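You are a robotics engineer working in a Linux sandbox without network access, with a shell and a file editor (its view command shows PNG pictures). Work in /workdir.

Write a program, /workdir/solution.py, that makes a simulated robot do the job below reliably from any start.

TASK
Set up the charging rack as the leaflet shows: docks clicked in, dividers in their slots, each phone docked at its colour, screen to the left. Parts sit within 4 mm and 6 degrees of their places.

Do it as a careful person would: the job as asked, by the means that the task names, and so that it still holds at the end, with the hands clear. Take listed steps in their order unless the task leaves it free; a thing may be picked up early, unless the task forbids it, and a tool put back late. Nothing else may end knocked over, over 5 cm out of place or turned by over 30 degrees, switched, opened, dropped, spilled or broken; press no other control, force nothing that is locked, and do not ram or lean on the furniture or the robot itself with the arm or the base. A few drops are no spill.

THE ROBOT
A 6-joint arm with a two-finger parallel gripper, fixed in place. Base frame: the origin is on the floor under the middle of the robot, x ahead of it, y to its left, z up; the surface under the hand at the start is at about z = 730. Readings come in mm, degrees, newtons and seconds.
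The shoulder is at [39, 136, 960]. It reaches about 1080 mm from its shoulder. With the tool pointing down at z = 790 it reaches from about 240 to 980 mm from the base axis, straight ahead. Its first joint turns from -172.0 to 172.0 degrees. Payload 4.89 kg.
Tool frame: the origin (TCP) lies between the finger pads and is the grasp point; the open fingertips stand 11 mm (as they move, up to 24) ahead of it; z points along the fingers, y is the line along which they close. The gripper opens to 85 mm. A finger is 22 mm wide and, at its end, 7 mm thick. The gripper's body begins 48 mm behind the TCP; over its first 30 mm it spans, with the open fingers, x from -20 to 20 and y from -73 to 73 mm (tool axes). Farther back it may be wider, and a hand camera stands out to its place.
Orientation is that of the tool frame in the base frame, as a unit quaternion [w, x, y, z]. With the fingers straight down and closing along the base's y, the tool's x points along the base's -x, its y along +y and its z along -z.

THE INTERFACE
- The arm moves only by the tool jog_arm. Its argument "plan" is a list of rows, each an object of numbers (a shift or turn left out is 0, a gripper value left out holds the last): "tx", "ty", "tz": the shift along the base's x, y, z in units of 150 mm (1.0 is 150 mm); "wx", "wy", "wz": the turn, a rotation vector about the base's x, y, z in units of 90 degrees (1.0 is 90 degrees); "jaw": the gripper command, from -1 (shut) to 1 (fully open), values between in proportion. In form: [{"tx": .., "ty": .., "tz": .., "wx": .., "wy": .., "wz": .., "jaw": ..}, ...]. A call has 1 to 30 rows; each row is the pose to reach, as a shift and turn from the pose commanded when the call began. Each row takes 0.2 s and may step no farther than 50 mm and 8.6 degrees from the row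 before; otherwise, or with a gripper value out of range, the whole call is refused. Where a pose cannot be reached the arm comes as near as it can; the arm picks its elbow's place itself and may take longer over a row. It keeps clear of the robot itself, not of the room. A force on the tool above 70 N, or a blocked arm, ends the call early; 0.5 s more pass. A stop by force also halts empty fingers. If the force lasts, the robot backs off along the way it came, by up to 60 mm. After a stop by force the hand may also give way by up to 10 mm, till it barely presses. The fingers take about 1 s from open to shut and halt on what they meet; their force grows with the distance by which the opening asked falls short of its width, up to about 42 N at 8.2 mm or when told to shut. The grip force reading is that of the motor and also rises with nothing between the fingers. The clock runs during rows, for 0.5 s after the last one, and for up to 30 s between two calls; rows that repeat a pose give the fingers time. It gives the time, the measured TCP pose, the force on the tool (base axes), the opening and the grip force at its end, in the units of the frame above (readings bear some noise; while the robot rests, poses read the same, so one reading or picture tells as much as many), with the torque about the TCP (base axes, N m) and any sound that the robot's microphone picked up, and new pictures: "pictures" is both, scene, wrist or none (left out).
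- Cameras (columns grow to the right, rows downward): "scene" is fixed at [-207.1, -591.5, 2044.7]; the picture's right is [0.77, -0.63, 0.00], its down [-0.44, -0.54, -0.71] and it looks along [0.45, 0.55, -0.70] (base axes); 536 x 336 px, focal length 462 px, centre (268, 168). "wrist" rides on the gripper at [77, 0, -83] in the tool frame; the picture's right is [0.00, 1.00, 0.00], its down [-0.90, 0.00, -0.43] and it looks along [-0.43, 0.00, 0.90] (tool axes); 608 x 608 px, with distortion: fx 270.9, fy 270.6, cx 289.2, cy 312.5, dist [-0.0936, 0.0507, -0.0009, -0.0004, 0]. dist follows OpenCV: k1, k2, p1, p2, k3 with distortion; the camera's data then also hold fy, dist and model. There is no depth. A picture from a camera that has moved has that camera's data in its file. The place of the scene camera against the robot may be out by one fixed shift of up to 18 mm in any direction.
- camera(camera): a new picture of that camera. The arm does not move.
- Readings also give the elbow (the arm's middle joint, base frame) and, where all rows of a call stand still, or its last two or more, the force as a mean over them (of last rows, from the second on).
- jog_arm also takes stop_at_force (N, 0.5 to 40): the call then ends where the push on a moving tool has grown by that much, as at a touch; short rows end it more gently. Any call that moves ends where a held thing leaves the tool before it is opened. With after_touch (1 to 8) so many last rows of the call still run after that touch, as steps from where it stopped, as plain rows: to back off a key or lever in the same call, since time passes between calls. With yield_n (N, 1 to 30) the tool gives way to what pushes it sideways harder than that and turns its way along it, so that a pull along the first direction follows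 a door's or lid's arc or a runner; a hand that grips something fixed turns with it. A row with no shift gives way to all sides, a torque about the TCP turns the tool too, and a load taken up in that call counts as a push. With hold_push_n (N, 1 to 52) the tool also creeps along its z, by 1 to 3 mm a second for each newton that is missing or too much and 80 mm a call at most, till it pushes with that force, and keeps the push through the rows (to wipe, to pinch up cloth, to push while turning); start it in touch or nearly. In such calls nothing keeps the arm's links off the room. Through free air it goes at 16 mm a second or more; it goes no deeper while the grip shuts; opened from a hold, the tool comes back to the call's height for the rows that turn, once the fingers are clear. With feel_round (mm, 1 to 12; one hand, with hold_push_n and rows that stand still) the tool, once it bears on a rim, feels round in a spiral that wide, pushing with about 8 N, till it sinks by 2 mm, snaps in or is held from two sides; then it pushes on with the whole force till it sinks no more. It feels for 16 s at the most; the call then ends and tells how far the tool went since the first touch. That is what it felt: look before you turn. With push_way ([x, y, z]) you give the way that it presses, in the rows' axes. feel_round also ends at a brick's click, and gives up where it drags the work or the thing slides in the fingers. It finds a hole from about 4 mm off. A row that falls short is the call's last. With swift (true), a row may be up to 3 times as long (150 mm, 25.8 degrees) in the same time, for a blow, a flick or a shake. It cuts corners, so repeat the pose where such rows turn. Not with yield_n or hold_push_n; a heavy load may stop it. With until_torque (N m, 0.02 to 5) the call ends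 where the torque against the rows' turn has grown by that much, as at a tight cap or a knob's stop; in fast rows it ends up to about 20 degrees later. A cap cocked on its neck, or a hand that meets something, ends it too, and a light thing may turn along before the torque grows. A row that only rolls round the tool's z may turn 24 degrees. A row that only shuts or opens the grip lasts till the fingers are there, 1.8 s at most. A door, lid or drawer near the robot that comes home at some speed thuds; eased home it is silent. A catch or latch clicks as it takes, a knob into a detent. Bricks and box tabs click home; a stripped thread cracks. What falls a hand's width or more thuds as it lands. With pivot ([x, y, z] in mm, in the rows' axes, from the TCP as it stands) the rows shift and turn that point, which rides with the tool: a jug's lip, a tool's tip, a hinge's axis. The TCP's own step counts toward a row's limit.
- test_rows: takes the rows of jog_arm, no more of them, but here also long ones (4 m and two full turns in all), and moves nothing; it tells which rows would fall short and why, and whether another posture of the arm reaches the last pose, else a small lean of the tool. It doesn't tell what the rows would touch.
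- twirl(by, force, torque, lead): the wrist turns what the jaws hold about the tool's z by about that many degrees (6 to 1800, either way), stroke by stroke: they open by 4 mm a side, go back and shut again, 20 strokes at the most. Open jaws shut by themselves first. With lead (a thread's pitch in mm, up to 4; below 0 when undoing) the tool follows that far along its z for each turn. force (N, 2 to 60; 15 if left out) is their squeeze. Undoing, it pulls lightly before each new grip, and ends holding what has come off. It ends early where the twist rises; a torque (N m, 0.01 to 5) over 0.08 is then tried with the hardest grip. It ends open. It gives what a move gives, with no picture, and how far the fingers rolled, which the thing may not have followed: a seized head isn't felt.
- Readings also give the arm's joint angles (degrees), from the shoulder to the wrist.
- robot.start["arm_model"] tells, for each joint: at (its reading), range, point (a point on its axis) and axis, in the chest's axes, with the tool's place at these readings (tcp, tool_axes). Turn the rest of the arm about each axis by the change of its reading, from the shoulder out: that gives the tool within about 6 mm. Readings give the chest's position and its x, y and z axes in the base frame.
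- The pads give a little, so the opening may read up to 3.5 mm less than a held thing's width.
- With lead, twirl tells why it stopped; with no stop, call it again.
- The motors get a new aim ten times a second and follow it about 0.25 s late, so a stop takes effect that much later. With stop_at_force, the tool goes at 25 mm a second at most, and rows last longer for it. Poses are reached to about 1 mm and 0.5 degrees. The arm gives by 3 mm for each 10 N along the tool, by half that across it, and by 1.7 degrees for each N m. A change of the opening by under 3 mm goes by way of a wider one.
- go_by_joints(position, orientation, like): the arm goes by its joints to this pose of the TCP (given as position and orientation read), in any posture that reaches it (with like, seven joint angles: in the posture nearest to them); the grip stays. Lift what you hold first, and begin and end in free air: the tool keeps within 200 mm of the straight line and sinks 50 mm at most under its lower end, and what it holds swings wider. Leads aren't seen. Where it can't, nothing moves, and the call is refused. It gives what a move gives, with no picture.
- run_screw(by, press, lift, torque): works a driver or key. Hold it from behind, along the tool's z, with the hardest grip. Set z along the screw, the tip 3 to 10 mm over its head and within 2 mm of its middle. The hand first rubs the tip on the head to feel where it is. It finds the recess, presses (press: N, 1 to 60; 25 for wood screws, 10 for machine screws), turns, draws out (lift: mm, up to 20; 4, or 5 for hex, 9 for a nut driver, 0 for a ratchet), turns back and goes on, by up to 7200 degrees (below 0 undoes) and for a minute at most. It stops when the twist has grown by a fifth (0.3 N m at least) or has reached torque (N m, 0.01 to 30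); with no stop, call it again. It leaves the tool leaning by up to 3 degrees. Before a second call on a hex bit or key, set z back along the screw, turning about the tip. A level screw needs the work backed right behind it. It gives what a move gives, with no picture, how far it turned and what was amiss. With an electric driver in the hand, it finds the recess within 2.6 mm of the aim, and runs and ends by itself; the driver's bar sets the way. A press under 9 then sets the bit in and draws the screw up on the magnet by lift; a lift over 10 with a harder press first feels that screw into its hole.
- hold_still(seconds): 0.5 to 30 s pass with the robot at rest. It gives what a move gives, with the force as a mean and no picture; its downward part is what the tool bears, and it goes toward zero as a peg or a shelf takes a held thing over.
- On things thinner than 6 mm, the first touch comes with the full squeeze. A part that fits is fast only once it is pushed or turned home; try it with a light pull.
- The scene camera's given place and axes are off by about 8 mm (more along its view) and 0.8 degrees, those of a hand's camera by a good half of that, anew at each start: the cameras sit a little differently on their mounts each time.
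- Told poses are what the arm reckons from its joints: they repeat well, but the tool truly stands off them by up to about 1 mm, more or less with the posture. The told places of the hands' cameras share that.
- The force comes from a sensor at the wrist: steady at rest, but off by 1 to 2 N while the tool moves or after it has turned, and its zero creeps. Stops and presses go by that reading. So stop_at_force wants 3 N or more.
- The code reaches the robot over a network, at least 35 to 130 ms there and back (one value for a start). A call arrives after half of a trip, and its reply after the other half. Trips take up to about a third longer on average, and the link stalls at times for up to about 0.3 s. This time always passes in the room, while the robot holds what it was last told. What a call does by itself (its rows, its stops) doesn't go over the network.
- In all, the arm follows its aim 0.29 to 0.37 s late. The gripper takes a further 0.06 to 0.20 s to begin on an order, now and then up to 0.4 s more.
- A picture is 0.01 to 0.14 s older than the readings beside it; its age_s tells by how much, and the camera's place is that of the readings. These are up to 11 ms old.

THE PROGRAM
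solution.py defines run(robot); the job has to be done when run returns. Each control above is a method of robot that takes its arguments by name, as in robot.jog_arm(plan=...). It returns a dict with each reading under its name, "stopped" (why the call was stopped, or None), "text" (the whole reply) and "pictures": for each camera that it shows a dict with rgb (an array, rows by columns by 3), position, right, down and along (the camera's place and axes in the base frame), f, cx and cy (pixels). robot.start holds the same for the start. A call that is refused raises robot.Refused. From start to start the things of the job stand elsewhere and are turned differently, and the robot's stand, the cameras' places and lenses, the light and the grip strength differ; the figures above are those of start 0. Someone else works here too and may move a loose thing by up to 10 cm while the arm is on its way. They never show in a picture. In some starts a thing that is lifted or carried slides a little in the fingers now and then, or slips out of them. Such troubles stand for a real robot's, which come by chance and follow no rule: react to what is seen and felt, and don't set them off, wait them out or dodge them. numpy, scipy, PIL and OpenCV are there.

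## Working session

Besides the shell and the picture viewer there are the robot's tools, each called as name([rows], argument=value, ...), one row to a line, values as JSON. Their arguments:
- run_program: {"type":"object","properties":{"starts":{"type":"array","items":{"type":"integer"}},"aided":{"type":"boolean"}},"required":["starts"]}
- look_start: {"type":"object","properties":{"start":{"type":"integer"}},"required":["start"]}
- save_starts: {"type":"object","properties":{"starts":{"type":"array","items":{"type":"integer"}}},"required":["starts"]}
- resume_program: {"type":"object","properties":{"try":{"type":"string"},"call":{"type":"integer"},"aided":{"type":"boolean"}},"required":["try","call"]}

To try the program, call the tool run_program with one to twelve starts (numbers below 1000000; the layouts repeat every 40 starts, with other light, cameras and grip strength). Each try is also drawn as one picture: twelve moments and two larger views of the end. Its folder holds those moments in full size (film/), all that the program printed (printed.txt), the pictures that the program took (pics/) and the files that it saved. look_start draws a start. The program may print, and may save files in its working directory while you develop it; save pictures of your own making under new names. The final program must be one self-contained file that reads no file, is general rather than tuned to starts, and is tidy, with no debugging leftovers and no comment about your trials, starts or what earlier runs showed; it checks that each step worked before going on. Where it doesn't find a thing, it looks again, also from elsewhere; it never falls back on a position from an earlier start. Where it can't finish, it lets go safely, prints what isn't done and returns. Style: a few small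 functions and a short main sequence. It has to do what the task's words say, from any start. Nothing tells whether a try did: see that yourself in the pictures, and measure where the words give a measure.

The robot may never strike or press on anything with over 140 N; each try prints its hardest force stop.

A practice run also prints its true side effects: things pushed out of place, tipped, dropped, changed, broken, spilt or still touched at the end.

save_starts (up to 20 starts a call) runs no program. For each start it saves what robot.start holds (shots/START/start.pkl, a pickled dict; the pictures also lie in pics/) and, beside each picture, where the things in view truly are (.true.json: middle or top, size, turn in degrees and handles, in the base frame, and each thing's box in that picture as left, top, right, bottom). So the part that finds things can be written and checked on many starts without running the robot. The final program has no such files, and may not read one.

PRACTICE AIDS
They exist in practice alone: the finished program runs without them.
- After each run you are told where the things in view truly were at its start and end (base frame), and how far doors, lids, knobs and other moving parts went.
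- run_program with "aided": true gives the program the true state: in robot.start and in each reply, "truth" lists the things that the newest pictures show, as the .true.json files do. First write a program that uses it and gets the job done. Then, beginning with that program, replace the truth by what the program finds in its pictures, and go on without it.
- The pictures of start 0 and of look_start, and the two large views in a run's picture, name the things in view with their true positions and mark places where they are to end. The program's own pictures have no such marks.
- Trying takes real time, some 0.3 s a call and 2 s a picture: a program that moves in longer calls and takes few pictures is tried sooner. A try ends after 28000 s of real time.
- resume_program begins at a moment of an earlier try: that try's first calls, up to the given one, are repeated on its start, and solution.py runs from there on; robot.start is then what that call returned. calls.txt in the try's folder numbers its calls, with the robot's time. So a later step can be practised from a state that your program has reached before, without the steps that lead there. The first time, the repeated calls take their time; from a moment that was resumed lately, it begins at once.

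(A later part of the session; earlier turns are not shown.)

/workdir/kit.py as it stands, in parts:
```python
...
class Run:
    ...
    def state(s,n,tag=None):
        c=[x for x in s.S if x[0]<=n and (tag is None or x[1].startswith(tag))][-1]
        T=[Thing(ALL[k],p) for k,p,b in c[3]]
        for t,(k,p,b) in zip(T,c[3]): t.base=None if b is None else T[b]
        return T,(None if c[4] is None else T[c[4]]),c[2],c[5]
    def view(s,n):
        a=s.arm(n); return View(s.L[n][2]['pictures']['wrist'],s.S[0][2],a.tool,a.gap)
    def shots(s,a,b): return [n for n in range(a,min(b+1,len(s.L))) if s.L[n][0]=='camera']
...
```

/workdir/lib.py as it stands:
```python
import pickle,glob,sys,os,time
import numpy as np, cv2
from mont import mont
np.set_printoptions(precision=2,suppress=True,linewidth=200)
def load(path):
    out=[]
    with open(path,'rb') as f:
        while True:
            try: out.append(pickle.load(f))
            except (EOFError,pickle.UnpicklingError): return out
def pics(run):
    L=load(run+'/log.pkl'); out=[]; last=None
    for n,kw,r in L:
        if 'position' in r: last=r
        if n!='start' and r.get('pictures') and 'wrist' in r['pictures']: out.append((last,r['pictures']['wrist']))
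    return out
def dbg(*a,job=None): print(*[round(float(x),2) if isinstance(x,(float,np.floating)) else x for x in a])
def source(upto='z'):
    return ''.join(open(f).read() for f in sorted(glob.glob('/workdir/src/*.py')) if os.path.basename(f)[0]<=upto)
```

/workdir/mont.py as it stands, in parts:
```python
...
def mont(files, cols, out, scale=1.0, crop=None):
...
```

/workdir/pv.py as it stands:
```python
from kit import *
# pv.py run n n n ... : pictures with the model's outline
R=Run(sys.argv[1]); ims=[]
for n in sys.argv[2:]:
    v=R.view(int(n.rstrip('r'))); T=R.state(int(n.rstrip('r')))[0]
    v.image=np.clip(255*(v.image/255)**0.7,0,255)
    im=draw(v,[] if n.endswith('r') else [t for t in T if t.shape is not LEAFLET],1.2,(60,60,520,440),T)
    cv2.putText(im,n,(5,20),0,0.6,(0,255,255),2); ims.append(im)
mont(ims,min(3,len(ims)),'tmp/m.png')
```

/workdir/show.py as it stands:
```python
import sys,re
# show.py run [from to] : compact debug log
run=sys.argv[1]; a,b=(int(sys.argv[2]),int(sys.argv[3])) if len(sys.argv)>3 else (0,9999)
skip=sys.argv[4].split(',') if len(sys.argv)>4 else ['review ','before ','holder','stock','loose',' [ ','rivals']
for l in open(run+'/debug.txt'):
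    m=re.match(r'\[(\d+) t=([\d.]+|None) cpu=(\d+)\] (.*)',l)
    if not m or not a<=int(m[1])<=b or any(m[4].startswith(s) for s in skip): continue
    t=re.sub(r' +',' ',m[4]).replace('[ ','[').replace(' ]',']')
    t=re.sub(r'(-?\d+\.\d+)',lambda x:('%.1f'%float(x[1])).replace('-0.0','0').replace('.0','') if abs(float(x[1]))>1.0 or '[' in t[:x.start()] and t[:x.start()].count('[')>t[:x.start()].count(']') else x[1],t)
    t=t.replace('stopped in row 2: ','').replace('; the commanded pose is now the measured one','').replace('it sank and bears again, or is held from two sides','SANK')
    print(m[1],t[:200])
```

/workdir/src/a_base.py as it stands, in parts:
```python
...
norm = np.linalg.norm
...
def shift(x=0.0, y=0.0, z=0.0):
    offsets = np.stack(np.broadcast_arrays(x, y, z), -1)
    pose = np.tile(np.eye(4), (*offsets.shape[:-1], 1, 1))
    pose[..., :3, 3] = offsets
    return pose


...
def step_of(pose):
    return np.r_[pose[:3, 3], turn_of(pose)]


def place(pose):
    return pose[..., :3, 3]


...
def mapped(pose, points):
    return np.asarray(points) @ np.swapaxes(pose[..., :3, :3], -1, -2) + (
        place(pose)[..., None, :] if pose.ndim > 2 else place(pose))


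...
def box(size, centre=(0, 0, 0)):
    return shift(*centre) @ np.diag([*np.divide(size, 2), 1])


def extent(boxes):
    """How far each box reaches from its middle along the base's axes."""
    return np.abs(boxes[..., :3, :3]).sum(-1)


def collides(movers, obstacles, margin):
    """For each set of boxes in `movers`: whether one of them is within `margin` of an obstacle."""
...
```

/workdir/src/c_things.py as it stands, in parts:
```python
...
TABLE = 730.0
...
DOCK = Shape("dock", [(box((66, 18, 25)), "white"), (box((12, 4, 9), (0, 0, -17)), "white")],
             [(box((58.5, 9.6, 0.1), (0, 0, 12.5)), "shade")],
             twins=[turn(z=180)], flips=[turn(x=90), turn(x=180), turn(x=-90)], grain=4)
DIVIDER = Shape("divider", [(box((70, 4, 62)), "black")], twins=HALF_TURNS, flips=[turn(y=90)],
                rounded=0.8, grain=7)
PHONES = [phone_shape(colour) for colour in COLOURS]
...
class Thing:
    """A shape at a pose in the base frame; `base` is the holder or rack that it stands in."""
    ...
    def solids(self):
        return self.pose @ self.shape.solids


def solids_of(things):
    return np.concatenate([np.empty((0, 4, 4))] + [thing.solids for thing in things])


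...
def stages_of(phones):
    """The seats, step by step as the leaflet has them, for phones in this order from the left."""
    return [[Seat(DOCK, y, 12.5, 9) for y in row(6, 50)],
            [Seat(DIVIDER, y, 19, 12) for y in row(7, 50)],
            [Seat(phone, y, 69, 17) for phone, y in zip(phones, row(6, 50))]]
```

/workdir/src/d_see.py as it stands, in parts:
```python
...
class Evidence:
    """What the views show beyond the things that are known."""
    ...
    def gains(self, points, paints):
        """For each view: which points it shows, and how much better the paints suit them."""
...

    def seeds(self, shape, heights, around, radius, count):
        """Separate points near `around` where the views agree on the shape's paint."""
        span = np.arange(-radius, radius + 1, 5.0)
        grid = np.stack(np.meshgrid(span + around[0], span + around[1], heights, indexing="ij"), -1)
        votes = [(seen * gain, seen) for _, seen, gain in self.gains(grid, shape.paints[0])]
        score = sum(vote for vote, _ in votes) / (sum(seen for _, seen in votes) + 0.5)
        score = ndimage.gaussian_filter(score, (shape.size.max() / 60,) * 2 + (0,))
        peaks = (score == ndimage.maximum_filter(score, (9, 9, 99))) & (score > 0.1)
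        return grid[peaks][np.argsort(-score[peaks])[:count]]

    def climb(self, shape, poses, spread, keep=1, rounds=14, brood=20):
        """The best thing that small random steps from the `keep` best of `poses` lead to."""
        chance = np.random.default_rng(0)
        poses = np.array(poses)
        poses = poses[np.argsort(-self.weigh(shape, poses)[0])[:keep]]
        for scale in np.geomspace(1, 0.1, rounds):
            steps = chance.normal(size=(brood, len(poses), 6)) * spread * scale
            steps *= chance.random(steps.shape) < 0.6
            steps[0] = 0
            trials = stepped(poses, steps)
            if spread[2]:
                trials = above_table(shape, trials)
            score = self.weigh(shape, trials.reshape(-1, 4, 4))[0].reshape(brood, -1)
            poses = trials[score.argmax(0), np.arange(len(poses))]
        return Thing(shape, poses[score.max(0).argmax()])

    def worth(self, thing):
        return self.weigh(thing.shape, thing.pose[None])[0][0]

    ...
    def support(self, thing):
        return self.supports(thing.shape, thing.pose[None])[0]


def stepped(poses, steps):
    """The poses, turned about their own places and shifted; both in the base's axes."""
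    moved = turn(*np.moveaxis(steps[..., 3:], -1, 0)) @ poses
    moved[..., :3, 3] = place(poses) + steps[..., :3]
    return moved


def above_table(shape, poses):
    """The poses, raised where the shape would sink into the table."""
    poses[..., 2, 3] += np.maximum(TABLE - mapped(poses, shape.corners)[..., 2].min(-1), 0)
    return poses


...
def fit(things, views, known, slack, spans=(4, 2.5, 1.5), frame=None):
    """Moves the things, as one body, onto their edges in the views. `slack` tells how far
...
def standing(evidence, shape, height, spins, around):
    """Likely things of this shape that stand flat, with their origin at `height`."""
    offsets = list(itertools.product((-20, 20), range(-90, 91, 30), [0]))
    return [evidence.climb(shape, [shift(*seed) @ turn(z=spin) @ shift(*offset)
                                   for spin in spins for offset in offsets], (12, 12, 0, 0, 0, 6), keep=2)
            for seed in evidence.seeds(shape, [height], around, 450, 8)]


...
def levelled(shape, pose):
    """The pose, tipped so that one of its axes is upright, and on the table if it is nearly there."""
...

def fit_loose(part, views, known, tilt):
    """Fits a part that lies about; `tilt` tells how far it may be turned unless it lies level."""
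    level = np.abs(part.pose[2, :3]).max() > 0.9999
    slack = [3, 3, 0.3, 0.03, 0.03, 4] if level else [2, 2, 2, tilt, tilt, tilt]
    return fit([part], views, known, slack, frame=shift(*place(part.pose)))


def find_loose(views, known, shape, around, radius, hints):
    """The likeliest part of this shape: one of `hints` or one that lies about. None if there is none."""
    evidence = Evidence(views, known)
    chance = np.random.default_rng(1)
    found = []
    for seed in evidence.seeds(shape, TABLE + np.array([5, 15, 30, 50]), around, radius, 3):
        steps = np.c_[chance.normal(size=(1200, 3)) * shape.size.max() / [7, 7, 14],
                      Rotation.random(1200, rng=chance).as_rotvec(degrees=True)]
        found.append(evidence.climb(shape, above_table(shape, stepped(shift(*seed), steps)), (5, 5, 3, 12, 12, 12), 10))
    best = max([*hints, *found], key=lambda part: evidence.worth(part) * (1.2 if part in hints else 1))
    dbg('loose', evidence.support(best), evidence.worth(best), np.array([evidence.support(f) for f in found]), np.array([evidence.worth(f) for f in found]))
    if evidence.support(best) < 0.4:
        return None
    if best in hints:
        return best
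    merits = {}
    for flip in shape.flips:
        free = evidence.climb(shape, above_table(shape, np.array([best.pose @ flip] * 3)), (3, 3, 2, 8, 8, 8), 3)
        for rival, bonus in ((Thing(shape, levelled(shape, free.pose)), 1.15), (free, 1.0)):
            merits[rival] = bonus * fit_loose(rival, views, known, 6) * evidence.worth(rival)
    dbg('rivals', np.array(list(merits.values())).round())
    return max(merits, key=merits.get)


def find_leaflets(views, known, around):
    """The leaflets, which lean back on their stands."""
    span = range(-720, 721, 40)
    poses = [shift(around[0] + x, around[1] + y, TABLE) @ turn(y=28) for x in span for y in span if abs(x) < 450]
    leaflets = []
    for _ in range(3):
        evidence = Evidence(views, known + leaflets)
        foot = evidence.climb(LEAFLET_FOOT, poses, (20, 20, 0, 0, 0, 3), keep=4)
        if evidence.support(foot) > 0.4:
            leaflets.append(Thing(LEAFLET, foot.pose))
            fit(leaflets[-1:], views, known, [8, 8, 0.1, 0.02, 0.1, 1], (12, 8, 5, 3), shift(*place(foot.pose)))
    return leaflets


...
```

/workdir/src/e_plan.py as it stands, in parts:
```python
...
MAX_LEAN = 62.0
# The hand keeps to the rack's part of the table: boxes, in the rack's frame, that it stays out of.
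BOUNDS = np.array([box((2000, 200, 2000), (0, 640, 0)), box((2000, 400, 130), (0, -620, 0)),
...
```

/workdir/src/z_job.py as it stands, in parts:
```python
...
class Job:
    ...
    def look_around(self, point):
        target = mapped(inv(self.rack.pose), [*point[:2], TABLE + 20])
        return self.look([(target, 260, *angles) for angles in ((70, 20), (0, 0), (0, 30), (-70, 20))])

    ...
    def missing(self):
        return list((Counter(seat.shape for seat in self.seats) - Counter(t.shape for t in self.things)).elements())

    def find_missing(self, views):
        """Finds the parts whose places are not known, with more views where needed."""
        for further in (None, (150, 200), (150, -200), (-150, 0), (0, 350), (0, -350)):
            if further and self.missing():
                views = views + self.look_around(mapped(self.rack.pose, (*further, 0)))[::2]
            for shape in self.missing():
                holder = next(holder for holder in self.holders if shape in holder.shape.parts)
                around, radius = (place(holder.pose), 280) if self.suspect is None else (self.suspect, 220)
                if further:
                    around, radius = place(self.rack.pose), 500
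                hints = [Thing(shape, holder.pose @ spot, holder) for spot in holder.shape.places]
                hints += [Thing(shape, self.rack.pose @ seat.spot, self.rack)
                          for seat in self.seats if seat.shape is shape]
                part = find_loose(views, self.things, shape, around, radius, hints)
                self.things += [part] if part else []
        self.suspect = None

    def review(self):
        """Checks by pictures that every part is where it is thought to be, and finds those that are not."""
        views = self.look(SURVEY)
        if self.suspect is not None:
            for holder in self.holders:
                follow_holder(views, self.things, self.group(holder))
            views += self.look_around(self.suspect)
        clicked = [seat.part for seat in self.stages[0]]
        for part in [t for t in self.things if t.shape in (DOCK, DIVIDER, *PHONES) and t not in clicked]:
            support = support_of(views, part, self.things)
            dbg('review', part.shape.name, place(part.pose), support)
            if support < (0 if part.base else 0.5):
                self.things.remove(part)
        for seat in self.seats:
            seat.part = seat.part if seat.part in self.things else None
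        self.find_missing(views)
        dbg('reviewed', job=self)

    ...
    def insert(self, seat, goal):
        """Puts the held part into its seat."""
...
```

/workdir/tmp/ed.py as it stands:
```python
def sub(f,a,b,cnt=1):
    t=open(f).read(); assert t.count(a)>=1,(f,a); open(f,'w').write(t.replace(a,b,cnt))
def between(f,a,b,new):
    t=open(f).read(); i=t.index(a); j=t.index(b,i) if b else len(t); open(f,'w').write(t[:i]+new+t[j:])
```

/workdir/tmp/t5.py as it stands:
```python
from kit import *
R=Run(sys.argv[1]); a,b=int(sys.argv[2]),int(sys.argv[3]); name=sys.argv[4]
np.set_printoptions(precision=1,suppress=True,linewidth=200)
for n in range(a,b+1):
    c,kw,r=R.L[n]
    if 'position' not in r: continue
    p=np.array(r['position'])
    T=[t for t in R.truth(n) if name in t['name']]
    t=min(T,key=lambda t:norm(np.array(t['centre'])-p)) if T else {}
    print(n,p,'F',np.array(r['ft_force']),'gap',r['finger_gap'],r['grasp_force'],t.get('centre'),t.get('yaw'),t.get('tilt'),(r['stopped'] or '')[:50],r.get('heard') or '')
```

```bash
cd /workdir && ./py tmp/t5.py 014_start206 239 246 divider; ./py - <<'E'
from kit import *
R=Run('014_start206'); print(R.L[245][2]['text'][:700]); print(R.L[244][2]['text'][:300]); print(R.L[243][2]['text'][:300])
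E
```

```text
240 [751.1  33.6 834.5] F [-2.7 -3.9 -1.3] gap 19.9 0.2 [751.0, 34.0, 766.0] -8.0 0  
241 [751.7  34.6 798.6] F [-0.3  0.  -0.4] gap 19.9 0.1 [751.0, 34.0, 766.0] -8.0 0  
242 [751.7  34.6 798.6] F [ 0.  -0.1  0.1] gap 4.1 23.5 [751.0, 33.0, 766.0] -8.0 0  
243 [751.5  34.6 833. ] F [0.  0.  0.4] gap 0.0 21.5 [753.0, 34.0, 766.0] -8.0 4 stopped in row 10: the held thing left the tool; t 
244 [751.7  34.6 833. ] F [-0.2  0.3  0.2] gap 19.9 0.1 [753.0, 34.0, 766.0] -8.0 4  
245 [752.   34.8 888.8] F [ 0.4 -0.1 -0.7] gap 19.9 0.1 [753.0, 34.0, 766.0] -8.0 4  
246 [728.   86.7 990.7] F [2.2 2.8 0.9] gap 84.7 0.1 [753.0, 34.0, 766.0] -8.0 4  
time: 674.4
position: [752.0, 34.8, 888.8]
orientation: [-0.002, 0.755, 0.656, -0.002]
ft_force: [0.4, -0.1, -0.7]
mean force: [0.43, -0.05, -0.72]
torque: [0.03, 0.07, -0.01]
finger_gap: 19.9
grasp_force: 0.1
joint angles: [-8.3, 33.5, 0.0, 84.4, 117.6, 90.0, 89.7]
elbow: [293.0, -26.9, 1315.0]
joints allow a turn about the tool's z of: [80.0, -260.0]
chest position: [0.0, -0.0, 960.0]
chest axes: [[1.0, 0.0, 0.0], [0.0, 1.0, 0.0], [0.0, 0.0, 1.0]]
time: 671.1
position: [751.7, 34.6, 833.0]
orientation: [-0.002, 0.755, 0.656, -0.002]
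ft_force: [-0.2, 0.3, 0.2]
mean force: [-0.21, 0.1, 0.08]
torque: [-0.05, -0.03, -0.01]
finger_gap: 19.9
grasp_force: 0.1
joint angles: [-8.3, 37.4, 0.0, 87.2, 124.3, 90.0, 89.7]
elbow: [316.0, -30.0, 1297.7]
join
time: 669.8
position: [751.5, 34.6, 833.0]
orientation: [-0.002, 0.755, 0.656, -0.002]
ft_force: [0.0, 0.0, 0.4]
torque: [0.0, 0.01, -0.01]
finger_gap: 0.0
grasp_force: 21.5
joint angles: [-8.3, 37.4, 0.0, 87.2, 124.2, 90.0, 89.7]
elbow: [316.0, -30.0, 1297.7]
joints allow a turn about the tool's z 
```

```bash
cd /workdir && ./py tmp/t5.py 014_start250 243 262 divider | cut -c1-130; python show.py runs/014_start250 296 345 | cut -c1-150; ./py pv.py 014_start206 $(./py -c "
from kit import *
R=Run('014_start206'); print(*[str(n)+'r' for n in R.shots(405,416)][:3])")
```

```text
243 [856.9  25.8 855.2] F [-1.5  0.4  2.4] gap 20.0 0.1 [856.0, 27.0, 766.0] -3.0 0  
245 [856.5  25.9 836.4] F [-0.6  0.2  3.3] gap 20.0 0.0 [856.0, 27.0, 766.0] -3.0 0  
246 [856.6  25.9 801.3] F [-0.1  0.3 -0.2] gap 20.0 0.1 [856.0, 27.0, 766.0] -3.0 0  
247 [856.3  25.9 801.4] F [-0.6 -0.2  0.1] gap 4.0 31.5 [856.0, 27.0, 766.0] -3.0 0  
248 [857.   25.8 843.1] F [-0.6  0.2 -1.1] gap 4.0 32.1 [857.0, 27.0, 808.0] -3.0 0  
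249 [681.5 162.9 847.2] F [ 0.5 -0.7 -3.6] gap 4.0 32.3 [680.0, 162.0, 812.0] 90.0 0  
250 [682.  162.6 818.4] F [-0.3  0.5  1.2] gap 4.0 31.8 [681.0, 162.0, 783.0] 90.0 0 stopped in row 21: the force on the tool chan
251 [681.4 170.1 821.1] F [0.1 0.3 0. ] gap 4.0 32.0 [680.0, 170.0, 786.0] 91.0 0  
252 [681.3 170.2 816.3] F [ 0.1  0.3 -1.5] gap 4.0 31.9 [680.0, 170.0, 781.0] 91.0 0 stopped in row 13: the force on the tool chan
253 [683.8 169.5 821.8] F [-0.5  0.1 -0.2] gap 4.0 32.3 [683.0, 169.0, 787.0] 90.0 0  
254 [683.3 169.5 818.5] F [0.5 0.2 1.1] gap 4.0 32.4 [682.0, 169.0, 783.0] 90.0 0 stopped in row 12: the force on the tool changed
255 [680.2 170.  821.1] F [ 0.2 -0.3 -0.6] gap 4.0 32.0 [679.0, 170.0, 786.0] 91.0 0  
256 [681.  170.1 816.4] F [ 1.3  0.3 -0.6] gap 4.0 32.0 [680.0, 170.0, 781.0] 91.0 0 stopped in row 12: the force on the tool chan
257 [680.3 167.9 821.8] F [-0.5 -0.1  0. ] gap 4.0 32.1 [679.0, 168.0, 786.0] 90.0 0  
258 [682.4 168.3 818.3] F [-0.1  0.4  0.5] gap 4.0 31.9 [681.0, 168.0, 783.0] 91.0 0 stopped in row 12: the force on the tool chan
259 [681.5 171.  821.3] F [ 0.2 -0.4  0. ] gap 4.0 31.5 [681.0, 171.0, 786.0] 90.0 0  
260 [681.6 172.1 818.3] F [-0.1 -0.1  1.1] gap 4.0 31.8 [680.0, 172.0, 783.0] 90.0 0 stopped in row 10: the force on the tool chan
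261 [683.3 168.  821.5] F [-0.1  0.2 -0.4] gap 4.0 32.0 [682.0, 168.0, 786.0] 90.0 0  
262 [683.3 167.9 818.3] F [ 0.1 -0.2  0.3] gap 4.0 32.3 [682.0, 168.0, 783.0] 91.0 0 stopped in row 11: the force on the tool chan
296 lowered 5 [-0.3 -0.6 11.9 -0.1 0.1 -0.1] True
296 TROUBLE the divider does not go in
299 lowered 5 [0 0.2 -0.5 -0.1 0. 0.] True
311 followed [0. -0. 0. 0. 0. 0.]
311 followed [1 -1.3 0 0 0. 0.3]
311 followed [0.4 -0.6 -0. 0. 0. -0.3]
319 reviewed
319 grasp divider [333.9 312.7 789] True 4 20 [10.7 0. -35.5] [-93.5 21.2 37.6] [0.4 20.1 -0.1]
321 at pick divider [333.9 312.7 789 102.1 108.1 32] 0.0 -0.94
321 TROUBLE the divider has moved
331 followed [0.1 0 0 0. 0. 0]
331 followed [0. -0. 0. 0. 0. -0.]
331 followed [0 0.1 -0. 0. 0. 0]
335 reviewed
335 grasp divider [239.3 342.9 783.2] True 70 85 [-0. -0.3 -5.5] [171.9 -51.4 30.6] [-89.7 30.1 0.1]
338 at pick divider [240.3 341.4 784.8 65.9 68.9 30.3] 0.11 -0.27
338 TROUBLE the divider has moved
```

View /workdir/tmp/m.png

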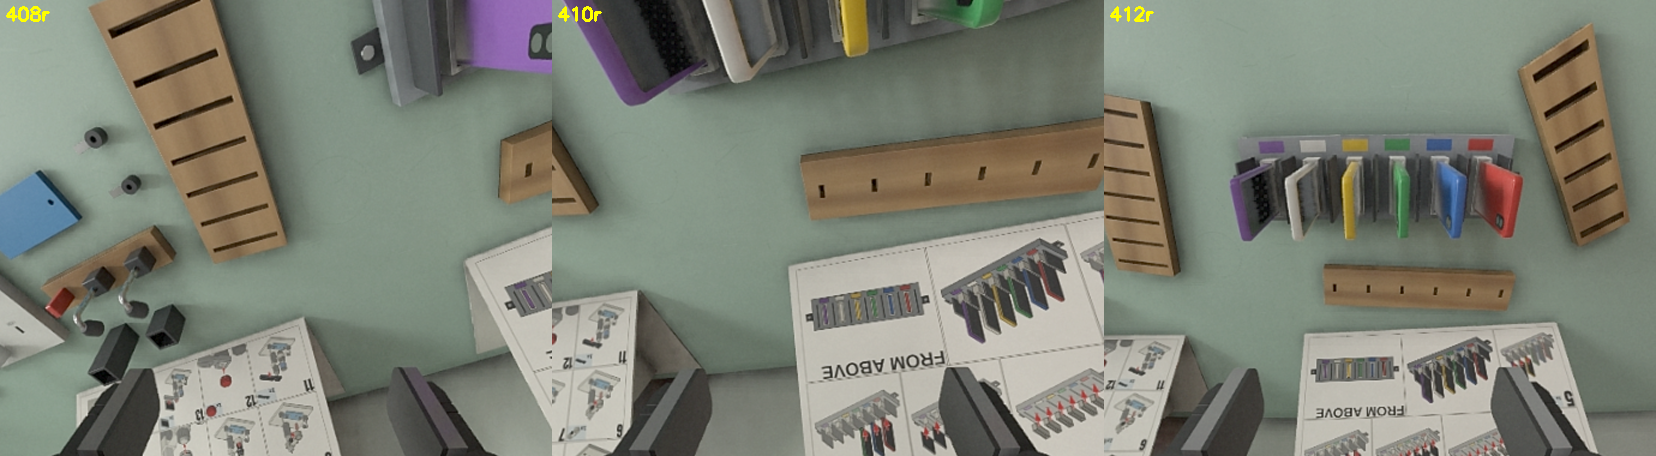

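```bash
cd /workdir && ./py tmp/t5.py 014_start242 317 328 divider | cut -c1-130; ./py tmp/t5.py 014_start242 366 376 divider | cut -c1-130;  python show.py runs/014_start242 364 440 | cut -c1-150
```

```text
317 [500.3 293.5 788.7] F [1.6 1.9 2. ] gap 85.0 0.0 [501.0, 241.0, 732.0] 90.0 90  
319 [500.7 279.7 774.8] F [0.6 2.7 1.4] gap 85.0 0.0 [501.0, 241.0, 732.0] 90.0 90  
320 [501.6 254.  749.4] F [0.8 0.1 0.1] gap 85.0 0.1 [501.0, 241.0, 732.0] 90.0 90  
321 [501.5 254.3 749.9] F [1.1 0.3 1.4] gap 70.0 35.9 [502.0, 241.0, 732.0] -32.0 90  
322 [501.2 254.3 791. ] F [-0.4 -0.1 -1.5] gap 70.0 35.3 [501.0, 241.0, 773.0] -175.0 90  
323 [681.   96.1 825. ] F [ 1.4 -0.1 -4.6] gap 70.0 35.6 [681.0, 113.0, 811.0] -90.0 180  
324 [681.3  95.4 796.8] F [-0.2  0.8  0.9] gap 70.0 35.6 [681.0, 113.0, 783.0] -90.0 180 stopped in row 20: the force on the tool 
325 [680.4 103.1 799.2] F [ 0.8 -0.6  0.4] gap 70.0 35.5 [680.0, 121.0, 786.0] -90.0 180  
326 [680.7 103.2 796.6] F [0.3 0.3 0.7] gap 70.0 35.4 [680.0, 120.0, 783.0] -90.0 180 stopped in row 10: the force on the tool cha
327 [680.5 101.3 799.6] F [-0.5 -0.9 -0.6] gap 70.0 35.7 [681.0, 118.0, 786.0] -90.0 180  
328 [681.7 101.  796.6] F [0.8 0.4 0.7] gap 70.0 35.6 [682.0, 118.0, 783.0] -90.0 180 stopped in row 10: the force on the tool cha
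366 [677.7 104.8 796.7] F [0.5 0.7 0.2] gap 70.0 36.3 [678.0, 122.0, 783.0] -90.0 180 stopped in row 10: the force on the tool cha
367 [683.9 104.5 799.5] F [-0.8 -0.1 -0.6] gap 70.0 35.3 [684.0, 122.0, 786.0] -90.0 180  
368 [684.2 104.3 796.7] F [-0.1 -0.1 -0.1] gap 70.0 35.9 [684.0, 122.0, 783.0] -90.0 180 stopped in row 10: the force on the tool 
369 [681.2 107.9 799.4] F [1.3 0.6 0.6] gap 70.0 35.4 [681.0, 125.0, 786.0] -90.0 180  
370 [680.5 107.6 796.6] F [ 0.1 -0.5  0.6] gap 70.0 35.9 [680.0, 125.0, 783.0] -90.0 180 stopped in row 10: the force on the tool 
371 [680.4 108.1 816.6] F [-0.4 -0.1 -0.5] gap 70.0 35.8 [680.0, 125.0, 803.0] -90.0 179  
372 [500.7 252.6 817.9] F [ 0.4 -0.2 -0.5] gap 70.0 35.8 [501.0, 270.0, 804.0] -90.0 180  
373 [500.8 251.9 774.8] F [-0.3  0.2  1.6] gap 70.0 35.8 [501.0, 269.0, 761.0] -90.0 180 stopped in row 28: the force on the tool 
374 [500.8 251.9 774.9] F [-0.8  0.6  0.2] gap 85.0 0.0 [501.0, 269.0, 761.0] -90.0 180  
375 [501.2 213.3 814.2] F [0.  0.8 0.3] gap 85.0 0.1 [501.0, 269.0, 761.0] -90.0 180  
376 [728.7 -12.9 991. ] F [-2.  -1.8  3.2] gap 85.0 0.0 [680.0, 169.0, 770.0] 90.0 3  
364 lowered 5 [-0.2 -0.5 -12 0 0 0] True
366 lowered 5 [-0.2 0.2 -11.8 0 0 0] True
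368 lowered 5 [0 -0.2 -11.9 -0.1 -0.2 -0.1] True
370 lowered 5 [0.4 -0.3 -11.9 -0.3 -0.1 -0.1] True
370 TROUBLE the divider does not go in
373 lowered 5 [-0.5 -0.3 0.9 0. -0.3 0.1] True
385 followed [0. 0. 0. -0. -0. -0.]
385 followed [0 0.1 -0. -0. 0. -0.]
385 followed [0 -0.3 0. 0. 0. -0.1]
393 reviewed
393 TROUBLE no divider can be grasped
403 reviewed
403 TROUBLE no divider can be grasped
413 reviewed
413 TROUBLE no divider can be grasped
423 reviewed
423 TROUBLE no divider can be grasped
433 reviewed
```

```bash
cd /workdir && grep -n "loose\|rivals" runs/014_start242/debug.txt runs/014_start250/debug.txt | cut -c1-150; ./py - <<'E'
from kit import *
np.set_printoptions(precision=1,suppress=True,linewidth=200)
R=Run('014_start242')
for n in (316,393,403):
    T=R.state(n)[0]; print(n,[step_of(t.pose) for t in T if t.shape is DIVIDER and t.base is None], R.shots(n-22,n))
R=Run('014_start250'); print(R.shots(299,319))
E
grep -n "feel_round" -B12 -A12 tmp/src_v1/z_job.py | head -70; grep -n "feel_round" -B6 -A6 tmp/src_v1/b_arm.py
```

```text
runs/014_start242/debug.txt:11:[25 t=52.5 cpu=36] loose 0.9 2738.37 [0.93 0.89 0.9 ] [1772.58 2722.86 2738.37]
runs/014_start242/debug.txt:12:[25 t=52.5 cpu=40] rivals [1038. 2210.  759. 1052. 1092. 2241.  590.  909.]
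runs/014_start242/debug.txt:13:[25 t=52.5 cpu=48] loose 0.93 1772.58 [ 0.93 -0.15  0.67] [1772.58 -199.3   222.57]
runs/014_start242/debug.txt:14:[25 t=52.5 cpu=51] rivals [ 754. 1595.  507.  514.  723. 1473.  555.  501.]
runs/014_start242/debug.txt:177:[316 t=897.9 cpu=114] loose 0.98 16091.86 [0.98 0.85 0.84] [16091.86  4412.28  4693.48]
runs/014_start242/debug.txt:178:[316 t=897.9 cpu=115] rivals [16720. 15080.  6482.  7404.]
runs/014_start242/debug.txt:225:[393 t=1128.8 cpu=137] loose 0.84 4956.71 [0.88 0.83 0.84] [4743.88 4334.11 4956.71]
runs/014_start242/debug.txt:226:[393 t=1128.8 cpu=139] rivals [1002. 1392. 1188.  956.]
runs/014_start250/debug.txt:11:[25 t=52.3 cpu=37] loose 0.94 3086.59 [0.93 0.94 0.86] [2823.96 3086.59  391.65]
runs/014_start250/debug.txt:12:[25 t=52.3 cpu=40] rivals [2799. 2620. 1041. 1405. 2567. 2209. 1282. 1125.]
runs/014_start250/debug.txt:13:[25 t=52.3 cpu=47] loose 0.93 2823.96 [0.93 0.88 0.87] [2823.96  428.6   478.84]
runs/014_start250/debug.txt:14:[25 t=52.3 cpu=51] rivals [1675. 1862.  880.  780. 1400. 1268. 1201. 1344.]
runs/014_start250/debug.txt:178:[319 t=912.2 cpu=128] loose 0.83 4774.38 [0.82 0.85 0.83] [4271.48 4252.09 4774.38]
runs/014_start250/debug.txt:179:[319 t=912.2 cpu=129] rivals [ 824. 2137.  299. 1674.]
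runs/014_start250/debug.txt:200:[335 t=970.0 cpu=150] loose 0.92 7776.64 [0.91 0.92 0.89] [7026.68 7776.64 7693.71]
runs/014_start250/debug.txt:201:[335 t=970.0 cpu=151] rivals [1357. 1643.  618.  711.]
runs/014_start250/debug.txt:222:[354 t=1037.8 cpu=171] loose 0.88 6316.26 [0.86 0.88 0.75] [2548.06 6316.26 4129.15]
runs/014_start250/debug.txt:223:[354 t=1037.8 cpu=172] rivals [ 616. 1129.  665.  546.]
runs/014_start250/debug.txt:244:[372 t=1096.0 cpu=187] loose 0.83 5683.36 [0.91 0.86 0.83] [4938.87 4325.59 5683.36]
runs/014_start250/debug.txt:245:[372 t=1096.0 cpu=188] rivals [506. 495. 270. 342.]
runs/014_start250/debug.txt:266:[389 t=1154.7 cpu=202] loose 0.95 2784.22 [0.94 0.95 0.95] [2228.93 2784.22 2302.01]
runs/014_start250/debug.txt:267:[389 t=1154.7 cpu=203] rivals [ 0.  0. 38. 48.]
runs/014_start250/debug.txt:288:[403 t=1223.2 cpu=240] loose 0.2 108.33 [] []
runs/014_start250/debug.txt:289:[411 t=1244.9 cpu=246] loose 0.91 1157.36 [0.38 0.7  0.91] [ 598.34  737.07 1157.36]
runs/014_start250/debug.txt:290:[411 t=1244.9 cpu=247] rivals [229. 331. 137. 175.]
316 [array([ 500.9,  242.5,  731.8,   -0.6,  127. , -127. ])] [300, 302, 304, 306, 308, 310, 312, 314, 316]
393 [array([677.8, 302.9, 761.3,  60.3,  59.3,  76.8])] [377, 379, 381, 383, 385, 387, 389, 391, 393]
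403 [array([677.8, 302.9, 761.3,  60.3,  59.3,  76.8])] [381, 383, 385, 387, 389, 391, 393, 395, 397, 399, 401, 403]
[303, 305, 307, 309, 311, 313, 315, 317, 319]
225-        self.correct_hold(self.held.pose)
226-        share = fit(self.group(self.rack), [view], self.things, [1.5, 1.5, 0.1, 0.05, 0.05, 0.3], frame=beside)
227-        dbg('at hover', share, step_of(self.rack.pose), job=self)
228-        self.arm.go(shift(z=entry + 7) @ self.rack.pose @ spot @ self.grasp.hold)
229-        self.check_hold()
230-
231-    def insert(self, seat, spot):
232-        """Pushes the held part home: a dock until it clicks, the others to their full depth."""
233-        for force in (15, 20, 25):
234-            self.line_up(spot, seat.entry)
235-            goal, self.arm.heard = self.rack.pose @ spot, ""
236-            if self.lower(goal, 6) > seat.entry - 4:
237:                self.arm.feel_round(15)
238-                self.check_hold()
239-                dbg('felt', step_of(inv(goal) @ self.held.pose), self.arm.stopped)
240-            left = self.lower(goal, force)
241-            if "snap" in self.arm.heard if seat.shape is DOCK else -8 < left < 3:
242-                seat.part = self.held
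243-                self.let_go()
244-                seat.part.pose, seat.part.base = goal, self.rack
245-                return
246-            self.arm.creep(shift(z=LIFT - left) @ self.arm.tool, 25)
247-            self.check_hold()
248-        raise Trouble(f"the {seat.shape.name} does not go in")
249-
135-        return True
136-
137-    def creep(self, stop, force):
138-        """Goes slowly toward `stop` and tells whether it got there without meeting this force."""
139-        return self.go(stop, step=5, stop_at_force=force)
140-
141:    def feel_round(self, force):
142-        """Feels for the hole below and presses the held part into it."""
143:        self.take(self.robot.jog_arm(plan=[{"tz": 0}] * 2, hold_push_n=force, feel_round=5, push_way=[0, 0, -1]))
144-
145-    def grip(self, gap):
146-        self.take(self.robot.jog_arm(plan=[jaw(gap)]))
147-
148-    def view(self):
149-        picture = self.robot.camera(camera="wrist")["pictures"]["wrist"]
```

```bash
cd /workdir && cp -r src tmp/src_v2 && cat tmp/ed.py; ./py pv.py 014_start250 307r 313r 315r 317r 319r 321
```

```text
def sub(f,a,b,cnt=1):
    t=open(f).read(); assert t.count(a)>=1,(f,a); open(f,'w').write(t.replace(a,b,cnt))
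def between(f,a,b,new):
    t=open(f).read(); i=t.index(a); j=t.index(b,i) if b else len(t); open(f,'w').write(t[:i]+new+t[j:])
```

View /workdir/tmp/m.png

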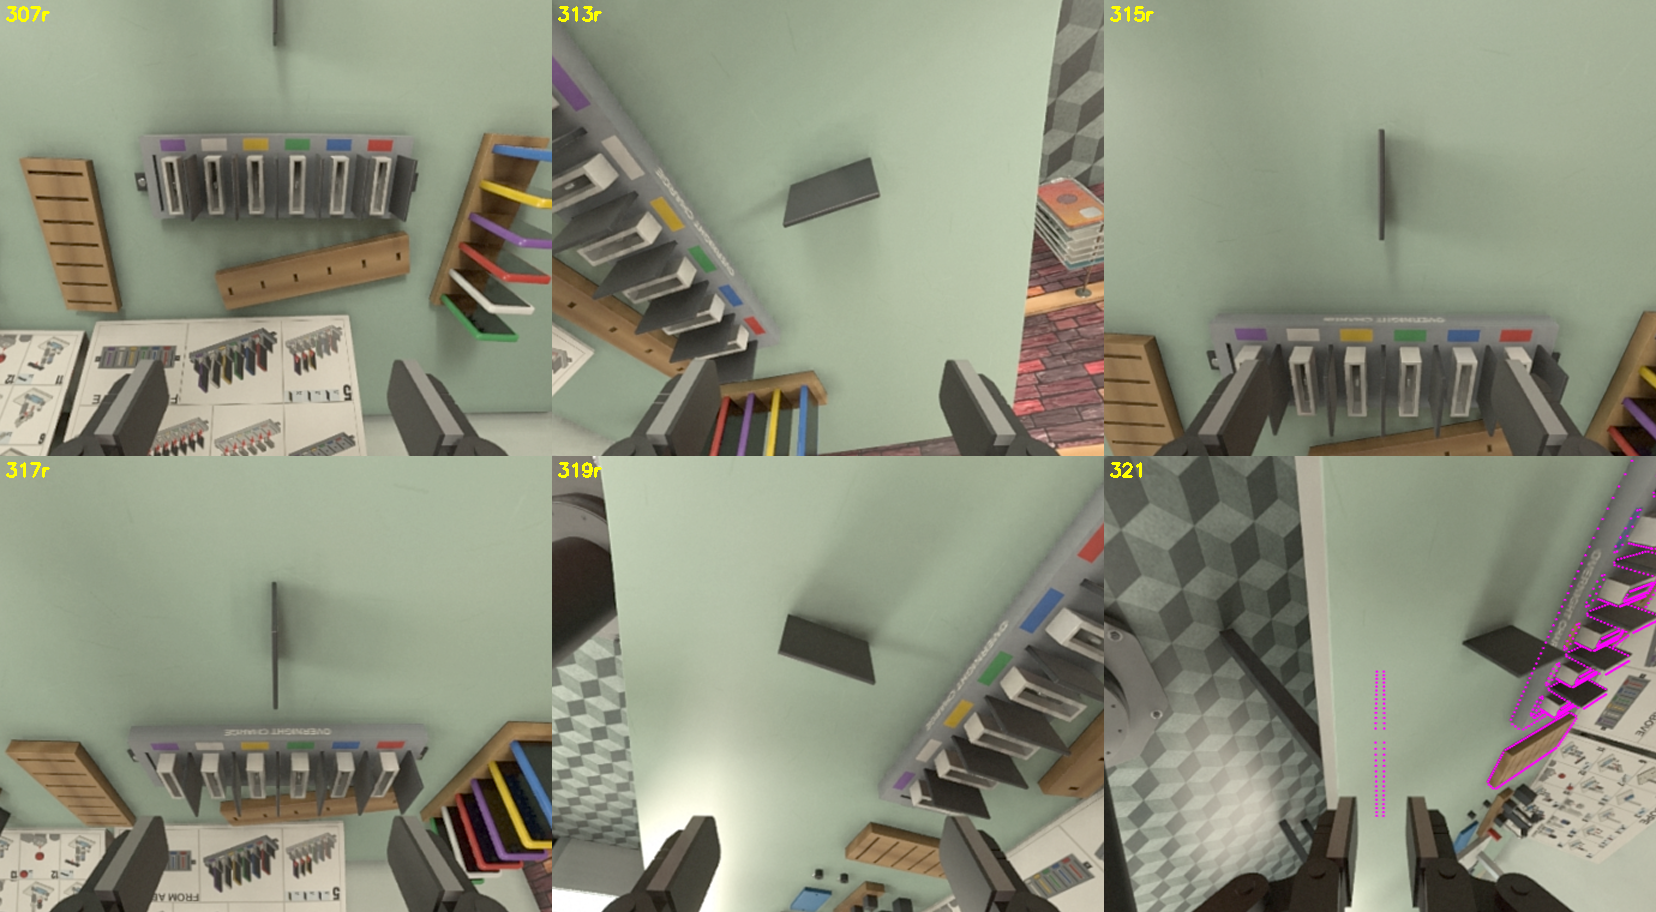

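```bash
cd /workdir && cat > tmp/e1.py <<'E'
import sys; sys.path.insert(0,'tmp')
from ed import *
f='src/d_see.py'
between(f,'    def seeds(','    def climb(','''    def seeds(self, shape, heights, area, count):
        """Separate points in `area`, a box, where the views agree on the shape's paint."""
        spans = [np.arange(-reach, reach, 5.0) + middle for middle, reach in zip(place(area)[:2], extent(area))]
        grid = np.stack(np.meshgrid(*spans, heights, indexing="ij"), -1)
        votes = [(seen * gain, seen) for _, seen, gain in self.gains(grid, shape.paints[0])]
        score = sum(vote for vote, _ in votes) / (sum(seen for _, seen in votes) + 0.25 * len(votes) + 0.25)
        score = ndimage.gaussian_filter(score, (shape.size.prod() ** (1 / 3) / 40,) * 2 + (0,))
        peaks = (score == ndimage.maximum_filter(score, (11, 11, 99))) & (score > 0.1)
        return grid[peaks][np.argsort(-score[peaks])[:count]]

''')
sub(f,'''evidence.seeds(shape, [height], around, 450, 8)]''','''evidence.seeds(shape, [height], box((900, 900, 1), around), 8)]''')
between(f,'def find_loose(','def find_leaflets(','''def sighted(evidence, shape, area):
    """Things of this shape, turned any way, that the colours suggest in `area`."""
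    chance = np.random.default_rng(1)
    for seed in evidence.seeds(shape, TABLE + np.array([4, 15, 30, 50]), area, 7):
        steps = np.c_[chance.normal(size=(1200, 3)) * shape.size.max() / [7, 7, 14],
                      Rotation.random(1200, rng=chance).as_rotvec(degrees=True)]
        yield evidence.climb(shape, above_table(shape, stepped(shift(*seed), steps)), (5, 5, 3, 12, 12, 12), 8)


def find_loose(views, known, shape, area, hints):
    """The likeliest part of this shape: one of `hints` or one that lies in `area`. None if there is none."""
    evidence = Evidence(views, known)

    def merit(part):
        if evidence.support(part) < 0.4 or collides(part.solids[None], solids_of(set(known) - {part.base}), -3)[0]:
            return 0
        share = outline_share(part, views, known) if part.base else fit_loose(part, views, known, 6)
        dbg('  candidate', place(part.pose), share, evidence.support(part), evidence.worth(part))
        return max(share - 0.25, 0) ** 2 * evidence.worth(part) * (1.5 if part.base or is_level(part) else 1)

    merits = {part: merit(part) for part in [*hints, *sighted(evidence, shape, area)]}
    for part, flip in itertools.product(sorted(merits, key=merits.get)[-2:], shape.flips):
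        if merits[part] and not part.base:
            free = evidence.climb(shape, above_table(shape, np.array([part.pose @ flip] * 3)), (3, 3, 2, 8, 8, 8), 3)
            merits |= {rival: merit(rival) for rival in (Thing(shape, levelled(shape, free.pose)), free)}
    best = max(merits, key=merits.get)
    dbg('loose', shape.name, place(best.pose), bool(best.base), np.sort(list(merits.values()))[::-1][:6].round())
    return best if merits[best] > 20 else None


''')
between(f,'def fit_loose(','def sighted(','''def is_level(part):
    return np.abs(part.pose[2, :3]).max() > 0.9999


def fit_loose(part, views, known, tilt):
    """Fits a part that lies about; `tilt` tells how far it may be turned unless it lies level."""
    slack = [3, 3, 0.3, 0.03, 0.03, 4] if is_level(part) else [2, 2, 2, tilt, tilt, tilt]
    return fit([part], views, known, slack, frame=shift(*place(part.pose)))


def outline_share(part, views, known):
    """The share of a part's outline that the views show, given some play in its slot."""
    return fit([Thing(part.shape, part.pose)], views, set(known) - {part}, [0.7, 0.7, 0.5, 1.5, 1, 0.5], (2.5, 1.5))


''')
f='src/z_job.py'
between(f,'    def find_missing(','    def review(','''    def find_missing(self, views):
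        """Finds the parts whose places are not known, with more views where needed."""
        for further in (None, (150, 200), (150, -200), (-150, 0), (0, 350), (0, -350)):
            if further and self.missing():
                views = views + self.look_around(mapped(self.rack.pose, (*further, 0)))[::2]
            for shape in self.missing():
                hints = [Thing(shape, holder.pose @ spot, holder)
                         for holder in self.holders if shape in holder.shape.parts for spot in holder.shape.places]
                hints += [Thing(shape, self.rack.pose @ seat.spot, self.rack)
                          for seat in self.seats if seat.shape is shape]
                part = find_loose(views, self.things, shape, self.rack.pose @ WORK_AREA, hints)
                self.things += [part] if part else []
        self.suspect = None

''')
sub(f,'''            dbg('review', part.shape.name, place(part.pose), support)
            if support < (0 if part.base else 0.5):
''','''            dbg('review', part.shape.name, place(part.pose), support, outline_share(part, views, self.things))
            if support < (0 if part.base else 0.5) and outline_share(part, views, self.things) < 0.35:
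''')
sub('src/e_plan.py','''# The hand keeps to''','''WORK_AREA = box((660, 960, 1), (30, 55, 0))   # in the rack's frame: where parts are looked for
# The hand keeps to''')
E
python tmp/e1.py; cat > tmp/l1.py <<'E'
# offline test of find_loose at every search of logged runs
import os; os.environ['UPTO']='z'
from kit import *
import re,time
np.set_printoptions(precision=1,suppress=True,linewidth=200)
V=os.environ.get('V')
def dbg(*a,job=None):
    if V or a[0]=='loose': print('   ',*[round(float(x),2) if isinstance(x,(float,np.floating)) else x for x in a])
for arg in sys.argv[1:]:
    name,*ns=arg.split(':'); R=Run(name)
    marks=[(x[0],x[1]) for x in R.S if x[1] in('survey','reviewed')]
    for n,tag in marks:
        if ns and str(n) not in ns: continue
        T=R.state(n,tag)[0]; loose=[t for t in T if t.base is None and t.shape in (DOCK,DIVIDER,*PHONES)]
        known=[t for t in T if t not in loose]
        shots=[n]
        while shots[0]-2>14 and R.L[shots[0]-2][0]=='camera' or R.L[shots[0]-3][0]=='camera' and shots[0]-3>14: shots.insert(0,shots[0]-(2 if R.L[shots[0]-2][0]=='camera' else 3))
        shots=shots[-9:] if tag!='survey' else [s for s in shots if s>15]
        views=[R.view(k) for k in shots]
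        miss=list((Counter([DOCK]*6+[DIVIDER]*7+PHONES)-Counter(t.shape for t in known)).elements())
        if not miss: continue
        truth={}
        for k in shots:
            for t in R.truth(k): truth[tuple(t['centre'])]=t
        print(name,n,len(views),'views')
        for shape in miss:
            t0=time.time(); rack=known[0]; holders=[t for t in known if isinstance(t.shape,Holder)]
            hints=[Thing(shape,h.pose@s,h) for h in holders if shape in h.shape.parts for s in h.shape.places]+[Thing(shape,rack.pose@s.spot,rack) for s in sum(stages_of(PHONES),[]) if s.shape is shape]
            p=find_loose(views,known,shape,rack.pose@WORK_AREA,hints)
            if p:
                known.append(p); c=mapped(p.pose,(p.shape.corners.min(0)+p.shape.corners.max(0))/2)
                ts=[t for t in truth.values() if shape.name in t['name']]
                t=min(ts,key=lambda t:norm(t['centre']-c)) if ts else None
                print('   =>',shape.name,c,'lean %.0f'%np.degrees(np.arccos(p.pose[2,2])),t and ('err',np.array(t['centre'])-c,t['tilt']),'%.0fs'%(time.time()-t0))
            else: print('   => NONE',shape.name,'%.0fs'%(time.time()-t0))
E
V=1 ./py tmp/l1.py 014_start250:319 014_start242:393 | cut -c1-150
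```

```text
014_start250 319 9 views
  candidate [869.1 869.1 801.3] 0.23 0.95 2963.86
  candidate [860.7 867.1 802.1] 0.21 0.95 2914.43
  candidate [ 733.9 -118.1  788.7] 0.2 0.45 857.66
  candidate [ 737.5 -123.4  773.7] 0.15 0.47 662.81
loose divider [666.4  36.7 766.9] True [0. 0. 0. 0. 0. 0.]
   => NONE divider 11s
014_start242 393 9 views
  candidate [867.8 816.8 801.2] 0.29 0.93 2789.75
  candidate [867.9 815.2 805.1] 0.29 0.92 2628.75
  candidate [866.5 815.2 805.3] 0.22 0.93 2837.62
  candidate [868.6 817.9 805.1] 0.2 0.92 2529.49
  candidate [870.4 820.8 806.5] 0.22 0.93 2713.64
loose divider [867.9 815.2 805.1] False [7. 3. 0. 0. 0. 0.]
   => NONE divider 12s
```

```bash
cd /workdir && cat > tmp/l2.py <<'E'
import os; os.environ['UPTO']='z'
from kit import *
ims=[]
for name,n in (('014_start250',319),('014_start242',393),('014_start242',316)):
    R=Run(name); T=R.state(n,'reviewed')[0]; known=[t for t in T if not(t.base is None and t.shape is DIVIDER)]
    views=[R.view(k) for k in R.shots(n-17,n)]; E=Evidence(views,known); area=known[0].pose@WORK_AREA
    spans = [np.arange(-reach, reach, 3.0) + middle for middle, reach in zip(place(area)[:2], extent(area))]
    grid = np.stack(np.meshgrid(*spans, TABLE+np.array([4,15,30,50]), indexing="ij"), -1)
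    votes = [(seen * gain, seen) for _, seen, gain in E.gains(grid, DIVIDER.paints[0])]
    s=sum(v for v,_ in votes)/(sum(s for _,s in votes)+2.5)
    im=np.clip(s.max(-1)*300,0,255).astype(np.uint8)[::-1,::-1]
    ims.append(cv2.cvtColor(cv2.resize(im,None,fx=1.6,fy=1.6,interpolation=0),cv2.COLOR_GRAY2BGR)[:350,:512])
mont(ims,3,'tmp/m.png')
E
./py tmp/l2.py
```

```text
(no output)
```

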